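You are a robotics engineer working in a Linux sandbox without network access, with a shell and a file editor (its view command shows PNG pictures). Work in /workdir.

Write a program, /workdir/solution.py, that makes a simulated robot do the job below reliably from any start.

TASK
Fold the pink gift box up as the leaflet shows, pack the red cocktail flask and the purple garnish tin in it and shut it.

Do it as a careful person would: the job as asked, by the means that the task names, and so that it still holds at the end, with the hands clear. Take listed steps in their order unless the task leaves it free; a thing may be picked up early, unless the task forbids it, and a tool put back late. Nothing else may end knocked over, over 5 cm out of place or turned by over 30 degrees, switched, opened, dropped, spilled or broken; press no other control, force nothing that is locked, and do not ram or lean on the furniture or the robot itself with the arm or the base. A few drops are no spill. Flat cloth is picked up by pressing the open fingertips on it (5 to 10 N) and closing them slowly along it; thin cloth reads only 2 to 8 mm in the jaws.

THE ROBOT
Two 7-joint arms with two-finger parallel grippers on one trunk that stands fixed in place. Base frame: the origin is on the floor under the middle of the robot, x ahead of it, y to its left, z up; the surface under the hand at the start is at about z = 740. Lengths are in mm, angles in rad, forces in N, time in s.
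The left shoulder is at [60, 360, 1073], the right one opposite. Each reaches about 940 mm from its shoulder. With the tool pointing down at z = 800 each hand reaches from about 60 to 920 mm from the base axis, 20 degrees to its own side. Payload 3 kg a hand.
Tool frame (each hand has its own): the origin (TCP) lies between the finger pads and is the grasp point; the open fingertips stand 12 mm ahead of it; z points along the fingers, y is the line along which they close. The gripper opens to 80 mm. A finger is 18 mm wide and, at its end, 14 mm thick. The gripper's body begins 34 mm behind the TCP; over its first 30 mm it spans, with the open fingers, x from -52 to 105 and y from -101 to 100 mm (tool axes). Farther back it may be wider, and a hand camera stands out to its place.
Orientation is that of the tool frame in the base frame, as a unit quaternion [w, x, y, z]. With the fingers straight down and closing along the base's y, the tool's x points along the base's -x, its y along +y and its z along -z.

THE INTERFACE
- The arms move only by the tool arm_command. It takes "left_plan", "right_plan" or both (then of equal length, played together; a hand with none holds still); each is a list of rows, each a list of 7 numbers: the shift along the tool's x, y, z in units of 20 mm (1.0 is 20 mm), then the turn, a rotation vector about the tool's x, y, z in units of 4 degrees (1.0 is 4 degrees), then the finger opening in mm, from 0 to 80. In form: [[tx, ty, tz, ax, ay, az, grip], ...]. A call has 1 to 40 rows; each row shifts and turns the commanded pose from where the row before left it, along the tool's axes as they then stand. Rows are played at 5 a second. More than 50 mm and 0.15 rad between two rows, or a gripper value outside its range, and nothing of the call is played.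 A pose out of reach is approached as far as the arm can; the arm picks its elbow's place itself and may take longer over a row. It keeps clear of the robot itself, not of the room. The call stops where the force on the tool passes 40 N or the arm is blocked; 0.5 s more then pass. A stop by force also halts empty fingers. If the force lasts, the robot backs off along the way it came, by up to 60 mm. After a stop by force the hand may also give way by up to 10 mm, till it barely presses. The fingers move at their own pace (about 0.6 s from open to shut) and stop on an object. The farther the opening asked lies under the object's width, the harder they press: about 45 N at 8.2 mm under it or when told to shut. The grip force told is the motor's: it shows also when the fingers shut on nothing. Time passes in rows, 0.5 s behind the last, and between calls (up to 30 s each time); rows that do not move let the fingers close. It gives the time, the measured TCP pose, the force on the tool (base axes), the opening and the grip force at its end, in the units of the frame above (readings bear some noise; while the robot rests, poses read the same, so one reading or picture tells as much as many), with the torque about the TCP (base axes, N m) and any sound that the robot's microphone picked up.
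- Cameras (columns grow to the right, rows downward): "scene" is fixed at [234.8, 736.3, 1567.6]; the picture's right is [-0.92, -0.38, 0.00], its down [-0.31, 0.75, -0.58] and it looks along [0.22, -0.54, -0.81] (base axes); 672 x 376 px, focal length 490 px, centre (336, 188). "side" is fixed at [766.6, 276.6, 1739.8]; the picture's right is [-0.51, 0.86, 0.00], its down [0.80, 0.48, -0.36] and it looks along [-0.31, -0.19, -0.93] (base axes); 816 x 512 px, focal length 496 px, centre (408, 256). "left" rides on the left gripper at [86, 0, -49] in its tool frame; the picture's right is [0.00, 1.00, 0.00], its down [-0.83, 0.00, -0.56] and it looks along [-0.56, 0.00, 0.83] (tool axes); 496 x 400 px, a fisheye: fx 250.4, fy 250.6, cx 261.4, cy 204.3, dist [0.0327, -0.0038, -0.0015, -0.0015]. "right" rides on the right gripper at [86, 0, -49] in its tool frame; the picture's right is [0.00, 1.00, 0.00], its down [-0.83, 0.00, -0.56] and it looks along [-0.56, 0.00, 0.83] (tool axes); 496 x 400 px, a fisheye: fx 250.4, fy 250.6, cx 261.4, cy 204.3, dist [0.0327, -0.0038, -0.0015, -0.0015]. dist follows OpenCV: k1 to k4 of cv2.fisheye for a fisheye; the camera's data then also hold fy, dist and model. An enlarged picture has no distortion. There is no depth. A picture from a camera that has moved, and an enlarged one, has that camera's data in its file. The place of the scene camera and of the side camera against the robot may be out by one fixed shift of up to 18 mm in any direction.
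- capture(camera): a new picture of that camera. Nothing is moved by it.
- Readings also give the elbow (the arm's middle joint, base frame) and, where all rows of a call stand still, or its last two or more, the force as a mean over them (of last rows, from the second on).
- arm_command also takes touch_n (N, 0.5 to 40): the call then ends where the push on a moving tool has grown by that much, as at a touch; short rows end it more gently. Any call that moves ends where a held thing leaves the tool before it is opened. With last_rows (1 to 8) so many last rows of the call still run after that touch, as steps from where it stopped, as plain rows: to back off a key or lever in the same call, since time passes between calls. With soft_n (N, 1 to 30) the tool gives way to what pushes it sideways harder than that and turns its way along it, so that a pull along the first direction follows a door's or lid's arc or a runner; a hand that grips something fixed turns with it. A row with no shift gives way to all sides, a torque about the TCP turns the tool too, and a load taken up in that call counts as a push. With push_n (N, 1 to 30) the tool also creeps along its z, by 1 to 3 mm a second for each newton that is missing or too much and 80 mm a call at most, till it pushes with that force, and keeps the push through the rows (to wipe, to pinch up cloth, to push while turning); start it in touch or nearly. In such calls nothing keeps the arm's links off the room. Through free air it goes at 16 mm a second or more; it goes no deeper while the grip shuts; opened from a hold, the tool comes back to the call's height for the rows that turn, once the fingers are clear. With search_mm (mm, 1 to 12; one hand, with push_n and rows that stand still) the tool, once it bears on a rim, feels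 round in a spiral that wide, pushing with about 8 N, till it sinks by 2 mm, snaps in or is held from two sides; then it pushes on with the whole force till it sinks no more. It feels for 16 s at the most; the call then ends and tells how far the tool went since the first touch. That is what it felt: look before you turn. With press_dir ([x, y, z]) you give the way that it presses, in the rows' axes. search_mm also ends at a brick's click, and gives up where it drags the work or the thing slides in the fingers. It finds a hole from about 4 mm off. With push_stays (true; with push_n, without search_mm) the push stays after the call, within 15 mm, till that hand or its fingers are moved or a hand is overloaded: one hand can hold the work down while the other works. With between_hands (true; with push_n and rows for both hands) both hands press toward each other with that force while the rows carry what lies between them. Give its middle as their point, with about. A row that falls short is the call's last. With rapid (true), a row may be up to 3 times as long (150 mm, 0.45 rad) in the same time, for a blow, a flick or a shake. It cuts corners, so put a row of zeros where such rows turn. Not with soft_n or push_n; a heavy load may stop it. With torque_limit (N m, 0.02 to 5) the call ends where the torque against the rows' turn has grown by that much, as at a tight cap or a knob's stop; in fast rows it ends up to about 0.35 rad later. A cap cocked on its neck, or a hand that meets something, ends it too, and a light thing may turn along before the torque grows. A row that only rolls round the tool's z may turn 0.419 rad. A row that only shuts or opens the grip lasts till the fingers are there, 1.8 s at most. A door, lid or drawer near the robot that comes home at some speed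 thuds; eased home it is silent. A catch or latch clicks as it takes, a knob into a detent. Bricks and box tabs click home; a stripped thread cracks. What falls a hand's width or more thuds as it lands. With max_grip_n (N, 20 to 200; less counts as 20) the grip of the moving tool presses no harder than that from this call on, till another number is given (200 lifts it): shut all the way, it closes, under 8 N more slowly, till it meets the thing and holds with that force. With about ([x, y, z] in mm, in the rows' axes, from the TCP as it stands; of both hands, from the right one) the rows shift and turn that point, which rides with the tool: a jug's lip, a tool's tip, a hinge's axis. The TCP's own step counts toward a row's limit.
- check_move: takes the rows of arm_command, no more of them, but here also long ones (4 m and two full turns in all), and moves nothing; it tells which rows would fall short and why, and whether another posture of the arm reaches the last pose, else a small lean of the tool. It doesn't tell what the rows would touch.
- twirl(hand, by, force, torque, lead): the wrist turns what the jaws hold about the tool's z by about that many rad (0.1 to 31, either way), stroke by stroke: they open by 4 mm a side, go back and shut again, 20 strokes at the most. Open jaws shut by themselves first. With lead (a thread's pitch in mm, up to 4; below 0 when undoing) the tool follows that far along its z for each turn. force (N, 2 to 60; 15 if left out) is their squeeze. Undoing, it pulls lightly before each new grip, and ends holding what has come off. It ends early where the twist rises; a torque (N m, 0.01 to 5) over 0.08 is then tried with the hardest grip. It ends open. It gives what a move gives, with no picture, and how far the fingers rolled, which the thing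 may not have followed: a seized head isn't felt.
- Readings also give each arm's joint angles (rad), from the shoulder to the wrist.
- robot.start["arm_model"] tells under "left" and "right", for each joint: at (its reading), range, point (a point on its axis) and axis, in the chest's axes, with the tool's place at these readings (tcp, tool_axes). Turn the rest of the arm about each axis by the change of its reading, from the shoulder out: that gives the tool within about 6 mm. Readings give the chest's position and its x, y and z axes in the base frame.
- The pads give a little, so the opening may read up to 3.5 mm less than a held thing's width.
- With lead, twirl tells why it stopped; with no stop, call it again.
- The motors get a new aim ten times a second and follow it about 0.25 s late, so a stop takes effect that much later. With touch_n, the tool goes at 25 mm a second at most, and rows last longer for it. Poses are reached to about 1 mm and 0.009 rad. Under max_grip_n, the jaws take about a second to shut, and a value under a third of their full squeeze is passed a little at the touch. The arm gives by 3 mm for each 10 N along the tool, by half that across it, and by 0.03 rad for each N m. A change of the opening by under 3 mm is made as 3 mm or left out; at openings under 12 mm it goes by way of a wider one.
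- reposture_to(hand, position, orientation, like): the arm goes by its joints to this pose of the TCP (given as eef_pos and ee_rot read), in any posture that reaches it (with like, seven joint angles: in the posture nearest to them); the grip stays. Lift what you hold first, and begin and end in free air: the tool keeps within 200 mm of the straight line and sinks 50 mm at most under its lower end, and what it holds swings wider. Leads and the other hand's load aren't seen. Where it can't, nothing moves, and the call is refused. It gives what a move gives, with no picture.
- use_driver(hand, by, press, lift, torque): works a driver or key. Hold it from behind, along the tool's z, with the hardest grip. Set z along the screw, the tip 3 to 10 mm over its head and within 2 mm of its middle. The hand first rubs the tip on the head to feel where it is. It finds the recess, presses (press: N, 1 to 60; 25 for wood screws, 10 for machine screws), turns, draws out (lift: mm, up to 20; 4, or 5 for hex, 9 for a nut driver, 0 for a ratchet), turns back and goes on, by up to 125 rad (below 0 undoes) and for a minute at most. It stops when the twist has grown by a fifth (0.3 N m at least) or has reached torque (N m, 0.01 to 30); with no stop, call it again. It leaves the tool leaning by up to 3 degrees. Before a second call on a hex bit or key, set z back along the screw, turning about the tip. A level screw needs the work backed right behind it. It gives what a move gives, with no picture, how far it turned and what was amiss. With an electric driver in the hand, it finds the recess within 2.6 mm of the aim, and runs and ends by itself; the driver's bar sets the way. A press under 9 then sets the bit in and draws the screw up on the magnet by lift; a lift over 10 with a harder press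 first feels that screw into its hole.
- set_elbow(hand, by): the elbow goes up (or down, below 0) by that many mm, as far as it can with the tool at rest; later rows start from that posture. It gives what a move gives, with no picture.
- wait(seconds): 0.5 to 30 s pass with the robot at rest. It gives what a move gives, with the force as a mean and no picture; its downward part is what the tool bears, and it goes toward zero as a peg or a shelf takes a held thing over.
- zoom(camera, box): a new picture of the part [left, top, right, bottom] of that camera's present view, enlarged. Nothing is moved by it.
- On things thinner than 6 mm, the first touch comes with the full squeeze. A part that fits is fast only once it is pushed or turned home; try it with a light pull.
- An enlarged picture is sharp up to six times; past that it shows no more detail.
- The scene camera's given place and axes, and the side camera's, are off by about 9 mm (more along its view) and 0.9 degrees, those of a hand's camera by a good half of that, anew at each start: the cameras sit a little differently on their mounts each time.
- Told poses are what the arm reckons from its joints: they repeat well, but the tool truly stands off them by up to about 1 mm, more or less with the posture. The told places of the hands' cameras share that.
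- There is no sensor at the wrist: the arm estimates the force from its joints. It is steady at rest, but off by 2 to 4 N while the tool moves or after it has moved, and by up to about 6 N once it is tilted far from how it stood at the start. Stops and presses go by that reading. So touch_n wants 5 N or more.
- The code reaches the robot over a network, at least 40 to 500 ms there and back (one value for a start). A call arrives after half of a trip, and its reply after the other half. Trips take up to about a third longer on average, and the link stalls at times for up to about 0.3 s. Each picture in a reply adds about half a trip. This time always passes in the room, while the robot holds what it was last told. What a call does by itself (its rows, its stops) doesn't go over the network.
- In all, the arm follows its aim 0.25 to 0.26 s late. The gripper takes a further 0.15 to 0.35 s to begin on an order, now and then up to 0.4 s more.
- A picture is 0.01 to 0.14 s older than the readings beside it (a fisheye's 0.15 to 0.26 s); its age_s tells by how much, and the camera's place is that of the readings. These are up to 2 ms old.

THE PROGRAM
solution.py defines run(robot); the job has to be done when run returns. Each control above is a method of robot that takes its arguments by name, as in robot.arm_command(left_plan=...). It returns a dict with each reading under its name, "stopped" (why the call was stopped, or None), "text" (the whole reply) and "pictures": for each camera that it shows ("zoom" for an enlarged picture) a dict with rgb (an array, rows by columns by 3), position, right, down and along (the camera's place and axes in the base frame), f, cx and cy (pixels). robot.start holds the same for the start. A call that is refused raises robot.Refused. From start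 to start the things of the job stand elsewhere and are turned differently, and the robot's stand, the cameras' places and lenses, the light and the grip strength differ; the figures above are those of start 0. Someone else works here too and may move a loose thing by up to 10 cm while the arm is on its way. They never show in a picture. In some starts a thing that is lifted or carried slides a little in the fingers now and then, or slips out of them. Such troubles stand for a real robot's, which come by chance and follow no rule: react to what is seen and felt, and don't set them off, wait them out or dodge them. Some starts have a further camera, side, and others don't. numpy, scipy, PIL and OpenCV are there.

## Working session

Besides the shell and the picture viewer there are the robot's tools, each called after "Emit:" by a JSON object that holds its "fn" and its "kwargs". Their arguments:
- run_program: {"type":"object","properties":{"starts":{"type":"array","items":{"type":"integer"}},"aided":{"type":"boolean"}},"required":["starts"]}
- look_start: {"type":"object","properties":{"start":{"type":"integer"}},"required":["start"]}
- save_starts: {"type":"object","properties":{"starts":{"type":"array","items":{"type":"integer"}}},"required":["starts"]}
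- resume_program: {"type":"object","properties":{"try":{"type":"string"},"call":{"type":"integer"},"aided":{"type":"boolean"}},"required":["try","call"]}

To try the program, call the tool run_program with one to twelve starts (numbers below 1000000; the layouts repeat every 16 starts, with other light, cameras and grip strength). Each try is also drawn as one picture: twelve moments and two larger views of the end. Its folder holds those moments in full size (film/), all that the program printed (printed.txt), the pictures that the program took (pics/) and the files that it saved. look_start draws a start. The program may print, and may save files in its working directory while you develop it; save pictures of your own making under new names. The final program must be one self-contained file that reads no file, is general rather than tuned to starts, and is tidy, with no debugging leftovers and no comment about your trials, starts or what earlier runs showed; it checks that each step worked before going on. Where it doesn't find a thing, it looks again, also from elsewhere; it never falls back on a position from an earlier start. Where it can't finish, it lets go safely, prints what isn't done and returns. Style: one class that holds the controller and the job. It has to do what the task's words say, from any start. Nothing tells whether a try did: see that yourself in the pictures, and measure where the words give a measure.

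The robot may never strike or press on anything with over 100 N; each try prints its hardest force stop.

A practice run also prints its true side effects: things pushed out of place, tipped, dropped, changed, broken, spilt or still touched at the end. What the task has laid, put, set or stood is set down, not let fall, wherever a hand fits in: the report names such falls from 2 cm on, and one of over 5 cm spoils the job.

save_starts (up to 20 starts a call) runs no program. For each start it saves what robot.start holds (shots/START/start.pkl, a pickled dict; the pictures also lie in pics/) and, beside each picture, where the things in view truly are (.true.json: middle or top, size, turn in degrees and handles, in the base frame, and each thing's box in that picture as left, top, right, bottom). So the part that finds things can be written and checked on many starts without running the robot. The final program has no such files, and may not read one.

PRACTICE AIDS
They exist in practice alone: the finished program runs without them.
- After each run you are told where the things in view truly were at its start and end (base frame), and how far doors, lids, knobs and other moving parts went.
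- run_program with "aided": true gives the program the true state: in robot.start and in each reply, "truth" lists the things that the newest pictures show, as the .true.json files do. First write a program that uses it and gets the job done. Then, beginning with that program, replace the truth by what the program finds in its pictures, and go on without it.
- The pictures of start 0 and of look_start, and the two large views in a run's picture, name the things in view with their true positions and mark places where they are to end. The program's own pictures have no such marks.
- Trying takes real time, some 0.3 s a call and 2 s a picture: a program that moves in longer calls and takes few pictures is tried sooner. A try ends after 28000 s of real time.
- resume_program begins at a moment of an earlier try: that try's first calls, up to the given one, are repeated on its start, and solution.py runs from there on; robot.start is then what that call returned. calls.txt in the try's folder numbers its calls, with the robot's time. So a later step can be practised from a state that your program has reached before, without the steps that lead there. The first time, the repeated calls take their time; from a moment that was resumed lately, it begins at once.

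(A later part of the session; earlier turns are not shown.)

```bash
cd /workdir && cat src/build.sh && ls src runs | head -80
```

```text
#!/bin/bash
# build.sh [dev files...]
cd /workdir; cat src/a_head.py src/a2_init.py src/b_see.py src/b2_things.py src/c_move.py src/d_hold.py src/e_job.py "$@" > solution.py
python3 -m pyflakes solution.py 2>/dev/null; python3 -c "compile(open('solution.py').read(),'s','exec')" && wc -l solution.py
runs:
002_start6
003_start5
004_start5
005_start5
006_start5
007_start5
008_start5
009_start5
010_start5
011_start5
012_start5
013_start5
014_start5
015_start10
016_start10
017_start10
018_start10
019_start10
020_start10
021_start10
022_start10
023_start10
024_start10
025_start10
026_start10
027_start10
028_start10
029_start10
030_start10
031_start10
032_start10
033_start10
034_start10
035_start10
036_start10
037_start10
038_start10
039_start10
040_start10
041_start16
041_start17
041_start19
041_start23
041_start24
041_start29
041_start30
041_start31
042_start0
042_start10
042_start3
042_start4
043_start0
044_start32
044_start35
044_start39
044_start41
045_start32
045_start35
045_start39
045_start41
046_start41
047_start32
047_start35
047_start39
047_start44
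048_start32
048_start35
048_start39
048_start44
049_start32
049_start33
049_start35
049_start39
050_start33
050_start38
050_start40
050_start45
051_start26
051_start34
```

```bash
cd /workdir && src/build.sh && cmp solution.py keep/solution_061.py; sed -n 1,420p solution.py
```

```text
1656 solution.py
"""Fold the pink gift box, pack the flask and the tin, and shut the lid.

Box axes: u runs from the lid end to the front, v across it, z up; the origin
is the middle of the base, on the table. Lengths are in mm, angles in degrees.
"""
from contextlib import suppress
from itertools import islice, product

import cv2
import numpy as np
from scipy.spatial.distance import cdist
from scipy.spatial.transform import Rotation

TABLE = 740.0
UP = np.array([0.0, 0.0, 1.0])
DOWN = np.diag([-1.0, 1.0, -1.0])   # fingers down, camera toward the robot
HANDS = ('left', 'right')
OTHER = {'left': 'right', 'right': 'left'}
SHOULDER = {'left': np.array([60.0, 360.0]), 'right': np.array([60.0, -360.0])}
PARK = {'left': np.array([450.0, 500.0, 1040.0]), 'right': np.array([440.0, -170.0, 1040.0])}
LOOKOUT = {'left': np.array([440.0, 400.0, 1040.0]), 'right': PARK['right']}
ELBOW_OUT = {'left': 0.3, 'right': 0.1}     # the third joint's angle (rad) at which the arms have most room
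CRAMPED, REACH = 345.0, 785.0       # an upright hand works between these distances from its shoulder

TIP = 12.0                          # fingertips ahead of the TCP
PAD_HALF = 8.8                      # half the width of a fingertip
PAD_THICK = 14.3
HAND_BLOCKS = (((-26, 26), (-101, 101), (-95, -34)),    # body, camera and wrist, in the tool's axes
               ((26, 105), (-20, 20), (-70, -34)), ((-40, 40), (-40, 40), (-240, -95)))
CARD_HALF = 1.4                     # half the thickness of the card
CREASE_Z = 1.5                      # creases above the table

WALL = 53.0                         # from the foot crease to the top of a wall
RIM = 6.8                           # the narrow top of the front wall
STRIP = ('front', 'rim', 'inner')   # the panels that make the front wall
SIDE_V, EAR_U, END_U = 76.5, 78.2, 81.5
LID, WING_V, WING, FLAP = 153.0, 72.3, 44.0, 43.8
FLAP_U = -END_U - WALL - LID
POSE = ('x', 'y', 'yaw')
MOUNT = {(hand, k): 6.0 if k < 3 else 0.6 for hand in HANDS for k in range(6)}   # how far a camera may be out

THINGS = {'flask': (52.0, 90.0), 'tin': (52.0, 52.0)}   # width and length of the body
SWEEP = {'flask': 74.0, 'tin': 50.0}                    # how far it reaches from the fingers, with a margin
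THING_HEIGHT = 18.0
LOW_GRIP, HIGH_GRIP = 3.0, 8.7      # fingertips above the table; a high grip keeps the hand above the box's walls
LEANS = (0, 15, 25, 35, 45)         # a hand that leans reaches farther
LEEWAY = 28.0                       # what the fingers need beside the card
CAP = 19.0                          # of the flask, beyond its body

AREA = ((200.0, 1100.0), (-700.0, 850.0))   # where things are looked for
CELL, FINE_CELL = 5.0, 2.0
MAP_ORIGIN = np.array([340.0, 140.0])       # the base's middle in the map of panels
EDGE_NOISE = 2.0                            # pixels
EDGE_ON = 0.15                              # a panel seen under a flatter angle (rad) shows no pink


def rot(axis, degrees):
    """Rotation matrix about an axis."""
    axis = np.asarray(axis, float)
    return cv2.Rodrigues(axis * (np.radians(degrees) / np.linalg.norm(axis)))[0]


def unit(degrees):
    """Unit vector in a plane."""
    return np.array([np.cos(np.radians(degrees)), np.sin(np.radians(degrees))])


def upright(heading):
    """Turn of a tool that points down with its camera toward a heading."""
    return rot(UP, heading + 180) @ DOWN


def ramp(value, low, high):
    """0 at low, 1 at high and level beyond them."""
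    return np.clip((value - low) / (high - low), 0, 1)


def part(kind, sign):
    """Name of the panel of a pair that lies on the given side of v."""
    return kind + ('+' if sign > 0 else '-')


def blank_panels():
    """The flat blank: name -> (parent, point on the crease, way out, outline).

    The side of an outline that closes it, last corner to first, is its crease.
    """
    def both(half):
        return half + [(u, -v) for u, v in half[::-1]]

    panels = {
        'base': (None, None, None, both([(-81.5, 76.5), (81.5, 76.5)])),
        'front': ('base', (81.5, 0), (1, 0), both([(81.5, 77.8), (134.5, 77.8)])),
        'rim': ('front', (134.5, 0), (1, 0), both([(134.5, 75.0), (141.3, 75.0)])),
        'inner': ('rim', (141.3, 0), (1, 0), both(
            [(141.3, 73.8), (191.4, 70.8), (191.4, 59), (194.4, 57), (194.4, 26), (191.4, 24)])),
        'back': ('base', (-81.5, 0), (-1, 0), both([(-81.5, 76.3), (-134.5, 76.3)])),
        'lid': ('back', (-134.5, 0), (-1, 0), both([(-134.5, 73.0), (-288.3, 73.0)])),
        'flap': ('lid', (-288.0, 0), (-1, 0), both([(-288.3, 67), (-332.1, 55.3)])),
    }
    side = [(-78.2, 76.5), (-78.2, 129.3), (78.2, 129.3), (78.2, 76.5)]
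    wing = [(-141.8, 72.3), (-143.8, 81), (-150.2, 90), (-160.3, 99), (-174, 108),
            (-190, 116.3), (-263.8, 116.3), (-281, 72.3)]
    for sv in (1, -1):
        panels[part('side', sv)] = ('base', (0, sv * SIDE_V), (0, sv), [(u, sv * v) for u, v in side])
        panels[part('wing', sv)] = ('lid', (0, sv * WING_V), (0, sv), [(u, sv * v) for u, v in wing])
        for su, kind, end in ((1, 'front ear', 137.3), (-1, 'back ear', 139.0)):
            ear = [(78.2, 79.5), (end, 79.5), (end, 117.3), (end - 19.8, 127.5), (78.2, 127.5)]
            panels[part(kind, sv)] = (part('side', sv), (su * EAR_U, 0), (su, 0),
                                      [(su * u, sv * v) for u, v in ear])
    return panels


def outline_samples(panels, spacing=7.0):
    """Points along all outlines, with their tangents and outward normals.

    'kind' is 0 at a corner, 1 on a crease, 2 on a cut edge and 3 in a tab slot.
    """
    rows = []
    for index, (parent, _, _, outline) in enumerate(panels.values()):
        corners = np.array(outline, float)
        winding = np.sign(cv2.contourArea(corners.astype(np.float32), True))
        for k, start in enumerate(corners):
            step = corners[(k + 1) % len(corners)] - start
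            length = np.linalg.norm(step)
            along = step / length
            out = winding * np.array([along[1], -along[0]])
            joined = any(p[0] == list(panels)[index] and out @ p[2] > 0.99 for p in panels.values())
            kind = 1 if joined or parent is None or k == len(corners) - 1 else 2
            count = int(round(length / spacing))
            rows.append([*start, *along, *out, index, 0])
            rows += [[*(start + step * (j + 0.5) / count), *along, *out, index, kind] for j in range(count)]
    rows += [[74.5, sv * v, 0, 1, 1, 0, 0, 3] for sv in (1, -1) for v in np.arange(28, 57, spacing)]
    rows = np.array(rows)

    def spatial(first):
        return np.column_stack([rows[:, first:first + 2], np.zeros(len(rows))])
    return {'at': spatial(0), 'along': spatial(2), 'out': spatial(4),
            'panel': rows[:, 6].astype(int), 'kind': rows[:, 7].astype(int)}


PANELS = blank_panels()
SAMPLES = outline_samples(PANELS)
OPEN_BOX = {**dict.fromkeys(PANELS, 90.0), 'back': 40.0, 'lid': 0.0, 'flap': 50.0}    # as it stands to be packed
RINGS = [np.flatnonzero((SAMPLES['panel'] == i) & (SAMPLES['kind'] < 3)) for i in range(len(PANELS))]


def read(image, pixels):
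    """Values of an image at sub-pixel places; zero outside of it."""
    grid = (np.asarray(pixels, np.float32) - 0.5).reshape(-1, pixels.shape[-2], 2)
    values = cv2.remap(image, grid[..., 0], grid[..., 1], cv2.INTER_LINEAR)
    return values.reshape(pixels.shape[:-1] + image.shape[2:])


class GiftBoxJob:
    """Sees with the two hand cameras, moves both arms and does the job step by step.

    One hand holds the card while the other folds a panel. Card springs back, so
    panels are bent past their place and held there for a while.
    """

    def __init__(self, robot):
        self.robot = robot
        self.reading = robot.start
        self.aim = {hand: self.pose(hand) for hand in HANDS}
        self.opening = {hand: float(np.clip(self.reading[hand + '_gripper_width'], 0, 80)) for hand in HANDS}
        self.home = {}              # each arm's joint angles at its place of rest
        self.holder = None          # the hand that holds the card
        self.pinching = False       # whether it does so by the near side wall, or by pressing
        self.clicks = self.tries = 0
        self.cast = {}              # the table's colour in each camera
        self.state = dict.fromkeys([*POSE, *PANELS, *MOUNT], 0.0)
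        self.edge = self.table_end = self.station = None
        self.things = {}
        self.panel_map = np.zeros((280, 540), np.float32)
        for index, panel in enumerate(PANELS.values()):
            cv2.fillPoly(self.panel_map, [np.rint(panel[3] + MAP_ORIGIN - 0.5).astype(np.int32)], index + 1)

    # ------------------------------------------------------------ pictures

    def make_view(self, hand, picture):
        """A hand camera's picture, with maps of the colours that matter."""
        rgb = cv2.GaussianBlur(picture['rgb'].astype(np.float32), (0, 0), 0.8)
        red, green, blue = cv2.split(rgb)
        light = (red + green + blue) / 3 + 10
        view = {**picture, 'hand': hand, 'axes': np.column_stack([picture[key] for key in ('right', 'down', 'along')])}
        usable = (light > 28) & self.unhidden(view)
        magenta = (red + blue - 2 * green) / light
        warmth = (red - blue) / light
        if hand not in self.cast:
            warm = usable & (warmth > np.percentile(warmth[usable], 60))
            wood = warm & (magenta < np.percentile(magenta[warm], 20) + 0.1)
            self.cast[hand] = np.median(magenta[wood]), np.median(warmth[wood])
        magenta -= self.cast[hand][0]
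        warmth -= self.cast[hand][1]
        pink = ramp(magenta, 0.1, 0.26)
        level = np.clip(magenta, 0, 0.6) * usable
        groove = ramp(cv2.morphologyEx(level, cv2.MORPH_BLACKHAT, np.ones((9, 9), np.uint8)), 0.05, 0.3)
        wood = ramp(warmth, -0.26, -0.16) * (1 - pink)
        maps = {'usable': 1, 'pink': pink, 'wood': wood, 'ink': magenta * light,
                'vote': 1.2 * pink - 0.8 * wood - 0.2,
                'groove': cv2.GaussianBlur(groove, (0, 0), 1.0),
                'orange': red - blue, 'yellow': (green - blue) / light,
                'flask': ramp(warmth, 0.0, 0.12) * magenta,
                'tin': ramp(warmth, -0.28, -0.38) * ramp(magenta, 0.08, 0.18) * (warmth > -1)}
        return {**view, **{key: (value * usable).astype(np.float32) for key, value in maps.items()}}

    def unhidden(self, view):
        """The pixels of a view that neither its own gripper's body nor the other hand fills."""
        mask = np.ones(view['rgb'].shape[:2], np.uint8)
        mask[int(0.87 * len(mask)):] = 0
        place, axes = self.pose(OTHER[view['hand']])
        for block in HAND_BLOCKS:
            points = np.stack(np.meshgrid(*(np.linspace(*span, 4) for span in block)), -1).reshape(-1, 3)
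            points = place + points @ axes.T
            ahead = points[(points - view['position']) @ view['along'] > -20]
            if len(ahead):
                cv2.fillConvexPoly(mask, cv2.convexHull(self.project(view, ahead).astype(np.int32)), 0)
        return mask > 0

    def camera(self, view, state=None):
        """Place and axes of a view's camera, corrected for how it sits on its mount."""
        mount = np.array([(state or self.state)[view['hand'], k] for k in range(6)])
        return view['position'] + view['axes'] @ mount[:3], view['axes'] @ cv2.Rodrigues(np.radians(mount[3:]))[0]

    def project(self, view, points, state=None):
        """Pixels of points in a fisheye view."""
        place, axes = self.camera(view, state)
        x, y, z = np.moveaxis((points - place) @ axes, -1, 0)
        radius = np.hypot(x, y) + 1e-9
        angle = np.arctan2(radius, z)
        bend = np.polyval([*view['dist'][::-1], 1], np.minimum(angle, 1.4) ** 2)
        scale = angle * bend / radius
        return np.stack([view['cx'] + view['f'] * x * scale, view['cy'] + view['fy'] * y * scale], -1)

    def plan_view(self, view, key, height=0.0, cell=CELL):
        """One of a view's maps, laid out on a level plane: rows are x, columns y."""
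        x, y = np.meshgrid(np.arange(*AREA[0], cell), np.arange(*AREA[1], cell), indexing='ij')
        return read(view[key], self.project(view, np.stack([x, y, np.full_like(x, TABLE + height)], -1)))

    # ------------------------------------------------------------ box model

    @staticmethod
    def panel_frames(state):
        """Turns and shifts that take each panel from the flat blank to its place."""
        frames = {'base': (rot(UP, state['yaw']), np.array([state['x'], state['y'], TABLE + CREASE_Z]))}
        for name, (parent, crease, out, _) in PANELS.items():
            if parent:
                turn, shift = frames[parent]
                fold, crease = rot((out[1], -out[0], 0), state[name]), np.array([*crease, 0.0])
                frames[name] = turn @ fold, shift + turn @ (crease - fold @ crease)
        return np.array([f[0] for f in frames.values()]), np.array([f[1] for f in frames.values()])

    def outline(self, state, lift=0.0):
        """The outline samples in the room, raised off the middle of the card by lift."""
        turns, shifts = (a[SAMPLES['panel']] for a in self.panel_frames(state))
        return np.einsum('nij,nj->ni', turns, SAMPLES['at'] + np.outer(lift, UP)) + shifts

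    def render(self, view, state):
        """What a view should show: the box's silhouette and the pixels of its outlines."""
        turns, shifts = self.panel_frames(state)
        eye = self.camera(view, state)[0]
        facing = np.sign(np.einsum('ni,ni->n', eye - shifts, turns[:, :, 2]))
        lift = CARD_HALF * facing[SAMPLES['panel']]
        pixels = self.project(view, self.outline(state, lift), state)
        mask = np.zeros(view['pink'].shape, np.uint8)
        for ring in RINGS:
            cv2.fillPoly(mask, [np.rint((pixels[ring] - 0.5) * 8).astype(np.int32)], 1, shift=3)
        return mask.astype(np.float32), pixels, lift

    def visible_edges(self, view, state):
        """Which outline samples no panel hides, and which of these show a cut face."""
        turns, shifts = self.panel_frames(state)
        eye, points = self.camera(view, state)[0], self.outline(state)
        seen = SAMPLES['kind'] > 0
        for index, (turn, shift) in enumerate(zip(turns, shifts)):
            start, end = (points - shift) @ turn, (eye - shift) @ turn
            crosses = (start[:, 2] * end[2] < 0) & (np.abs(start[:, 2]) > 2)
            hit = start + (end - start) * (start[:, 2:] / (start[:, 2:] - end[2] + 1e-9))
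            seen &= ~(crosses & (read(self.panel_map, hit[:, :2] + MAP_ORIGIN) == index + 1))
        sight = eye - points
        out = np.einsum('nij,nj->ni', turns[SAMPLES['panel']], SAMPLES['out'])
        width = 2 * CARD_HALF * view['f'] * np.einsum('ni,ni->n', out, sight) / np.einsum('ni,ni->n', sight, sight)
        cut = (SAMPLES['kind'] == 2) & (width > 1.3) & (points[:, 2] > TABLE + 8)
        return seen, seen & (cut | (SAMPLES['kind'] == 3))

    def agreement(self, views, state, grooves=False):
        """How well a state of the box explains the pink in the views."""
        score = 0.0
        for view in views:
            score += float(np.vdot(self.render(view, state)[0], view['vote']))
            if grooves:
                pixels = self.project(view, self.outline(state), state)
                score += 40 * read(view['groove'], pixels)[self.visible_edges(view, state)[1]].sum()
        return score

    def match_edges(self, view, state, span):
        """Pair the model's edges with those that a view shows within span pixels.

        Gives the samples paired, their lifts, the pixels found, the directions
        searched, and how many samples the view plainly contradicts.
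        """
        mask, pixels, lift = self.render(view, state)
        seen, cut = self.visible_edges(view, state)
        points = self.outline(state)
        turns, sight = self.panel_frames(state)[0][SAMPLES['panel']], points - self.camera(view, state)[0]
        edge_on = np.abs(np.einsum('ni,ni->n', turns[:, :, 2], sight)) < EDGE_ON * np.linalg.norm(sight, axis=1)
        along = np.einsum('nij,nj->ni', turns, SAMPLES['along'])
        middles = self.project(view, points, state)
        tangent = self.project(view, points + along, state) - middles
        size = np.linalg.norm(tangent, axis=1, keepdims=True)
        tangent /= size + 1e-9
        normal = tangent[:, ::-1] * [1, -1]
        normal *= np.where(read(mask, pixels + 2 * normal) > read(mask, pixels - 2 * normal), -1, 1)[:, None]

        def covered(offset):
            return read(mask, pixels + offset * normal) > 0.5
        rim = seen & ~edge_on & (SAMPLES['kind'] < 3) & covered(-3) & ~covered(1.5) & ~covered(3.5) & ~covered(6)
        groove = cut & covered(-6) & covered(6)
        inside = cv2.erode(view['usable'], np.ones((3, 3)), borderValue=0)
        index = np.flatnonzero((rim | groove) & (size[:, 0] > 0.25) & (read(inside, pixels) > 0.5))
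        if not len(index):
            return index, lift * 0, np.zeros((0, 2)), np.zeros((0, 2)), 0
        lift = np.where(rim | (SAMPLES['kind'] == 3), lift, 0.0)
        start = np.where(rim[:, None], pixels, self.project(view, self.outline(state, lift), state))[index]
        rim, normal, tangent = rim[index], normal[index], tangent[index]

        offsets = np.arange(-span - 5, span + 5.1, 0.5)
        lines = start[:, None] + offsets[:, None] * normal[:, None]
        ink, pink, wood, dark = (np.mean([read(view[key], lines + k * tangent[:, None]) for k in (-2, 0, 2)], 0)
                                 for key in ('ink', 'pink', 'wood', 'groove'))
        kernel = np.arange(-10, 11) * np.exp(-0.5 * (np.arange(-10, 11) / 2.5) ** 2)
        fall = cv2.filter2D(ink, -1, -kernel[None] / np.abs(kernel).sum())[:, 10:-10]
        step = np.clip(pink[:, 4:-16] - pink[:, 16:-4], 0, 1)
        response = np.where(rim[:, None], fall * (step > 0.5) / 8, dark[:, 10:-10] * 3)
        offsets = offsets[10:-10]
        best = np.argmax(response * (1 - 0.5 * (offsets / span) ** 2), axis=1)
        rows = np.arange(len(best))
        near = np.abs(np.arange(len(offsets)) - best[:, None]) <= 4
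        weight = np.clip(response - 0.6 * response[rows, best][:, None], 0, None) * near + 1e-9
        found = start + normal * ((weight @ offsets) / weight.sum(1))[:, None]
        good = (response[rows, best] > 0.6) & (best > 0) & (best < len(offsets) - 1)
        middle = pink.shape[1] // 2
        wrong = rim & ~good & ((wood[:, middle - 9] > 0.6) | (pink[:, middle + 9] > 0.6))
        return index[good], lift, found[good], normal[good], int(wrong.sum())

    def refine(self, views, state, spread, spans=(9, 5, 3, 3)):
        """Fit the named values to the edges in the views; spread is how far each may be off.

        Gives the state, the uncertainty of each value, the number of edge points
        that agree with it and their share of all that say anything.
        """
        names, prior, state = list(spread), dict(state), dict(state)
        sigma = np.array([spread[n] for n in names], float)
        for span in spans:
            pairs = [self.match_edges(view, state, span) for view in views]

            def misfit(trial):
                return np.concatenate([
                    np.einsum('ni,ni->n', self.project(view, self.outline(trial, lift)[index], trial) - found, normal)
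                    for view, (index, lift, found, normal, _) in zip(views, pairs)])
            error = misfit(state)
            slope = np.column_stack([(misfit({**state, n: state[n] + 0.05}) - error) / 0.05 for n in names])
            gone = np.array([state[n] - prior[n] for n in names])
            change = np.zeros(len(names))
            for scale in (span, span / 2, span / 4, span / 4):
                weight = 1 / (1 + ((error + slope @ change) / scale) ** 2) ** 2 / EDGE_NOISE ** 2
                stiffness = slope.T @ (slope * weight[:, None]) + np.diag(sigma ** -2)
                change = -np.linalg.solve(stiffness, slope.T @ (weight * error) + gone / sigma ** 2)
            for name, delta in zip(names, change):
                state[name] += delta
        error = np.abs(error + slope @ change)
        agree = int((error < 2).sum())
        share = agree / max(1, len(error) + sum(pair[4] for pair in pairs))
        return state, dict(zip(names, np.sqrt(np.diag(np.linalg.inv(stiffness))))), agree, share

    def slide(self, views, state, steps=(12, 6, 3)):
        """Shift and turn the model for as long as it covers the pink better."""
        best = self.agreement(views, state)
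        for step in steps:
            for _ in range(12):
                trials = [{**state, name: state[name] + sign * step / (4 if name == 'yaw' else 1)}
                          for name in POSE for sign in (1, -1)]
                scores = [self.agreement(views, trial) for trial in trials]
                if max(scores) <= best:
                    break
                best, state = max(scores), trials[int(np.argmax(scores))]
        return state

    def scan(self, views, state, names):
        """The angles of these folds that suit the views best; a panel is tried with the one that hangs on it."""
        def best(group, step):
            trials = [dict(zip(group, angles)) for angles in product(np.arange(0.0, 112, step), repeat=len(group))]
            return max(({**state, **trial} for trial in trials), key=merit)

        def merit(trial):
            """Card springs back, so it takes more to show that a fold goes beyond what was expected."""
            gain = np.array([trial[name] - expected[name] for name in names])
            return self.agreement(views, trial, True) - 0.5 * np.abs(gain).sum() - 6 * np.maximum(gain - 12, 0).sum()
        expected = state
        for name in names:
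            for child in names:
                if PANELS[child][0] == name:
                    state = best((name, child), 10)
        for name in names:
            state = best((name,), 3)
        return state

    def search_table(self, views, state):
        """Look for the box, folded as it is, all over the table."""
        votes = np.mean([self.plan_view(view, 'vote', 3) for view in views], 0).astype(np.float32)
        half = int(350 / CELL)
        votes = cv2.copyMakeBorder(votes, half, half, half, half, cv2.BORDER_CONSTANT, value=0)
        found = []
        for yaw in range(0, 360, 5):
            points = self.outline({**state, 'x': 0, 'y': 0, 'yaw': yaw})[:, 1::-1] / CELL + half
            stamp = np.zeros((2 * half + 1,) * 2, np.float32)
            for ring in RINGS:
                cv2.fillPoly(stamp, [np.rint(points[ring]).astype(np.int32)], 1)
            _, score, _, (column, row) = cv2.minMaxLoc(cv2.matchTemplate(votes, stamp, cv2.TM_CCORR))
```

```bash
cd /workdir && grep -n -i -B3 -A12 "not done yet" runs/062_start66/log.txt | cut -c1-220 | head -80; cat runs/062_start66/printed.txt | head -40
```

```text
12-[74] #60 press r n102 1.00 (553,153,102) e[-1.9  1.2 -0. ] 
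13-[88] #69 raise_near_side l n123 0.99 (552,153,102) e[-2.5  1.7 -0.3] 
14-[116] #81 raise_near_side l n118 1.00 (554,153,102) e[-2.5  1.7 -0.2] s+10/10
15:raise the near side: not done yet
16-[133] #92 press r n105 1.00 (554,152,102) e[-1.7  1.  -0.1] 
17-[147] #100 raise_near_side l n116 1.00 (554,153,102) e[-2.4  1.8 -0.3] 
18-[175] #112 raise_near_side l n109 0.99 (555,152,101) e[-2.8  1.9 -0.5] s+45/44
19-== #112 raise the far side
20-[189] #120 pinch_side r n113 0.98 (557,152,102) e[-0.7  1.3 -0.1] 
21-[203] #130 square_up r n153 0.99 (492,163,89) e[-2.   0.5  0. ] s+47/44
22-[209] #134 raise_far_side l n113 0.98 (492,165,89) e[-2.2  2.3 -0.3] 
23-[213] #137 press r n107 0.96 (493,160,89) e[-1.1 -2.5 -0. ] 
24-[221] #142 raise_far_side l n108 0.98 (492,165,89) e[-2.1  2.2 -0.4] 
25-[246] #153 raise_far_side l n94 0.97 (488,166,91) e[-2.1  2.1 -0.2] s-44/44
26-== #153 set the sides upright
27-[248] #155 set_sides l n100 0.97 (488,165,91) e[-2.4  1.8 -0.2] 
```

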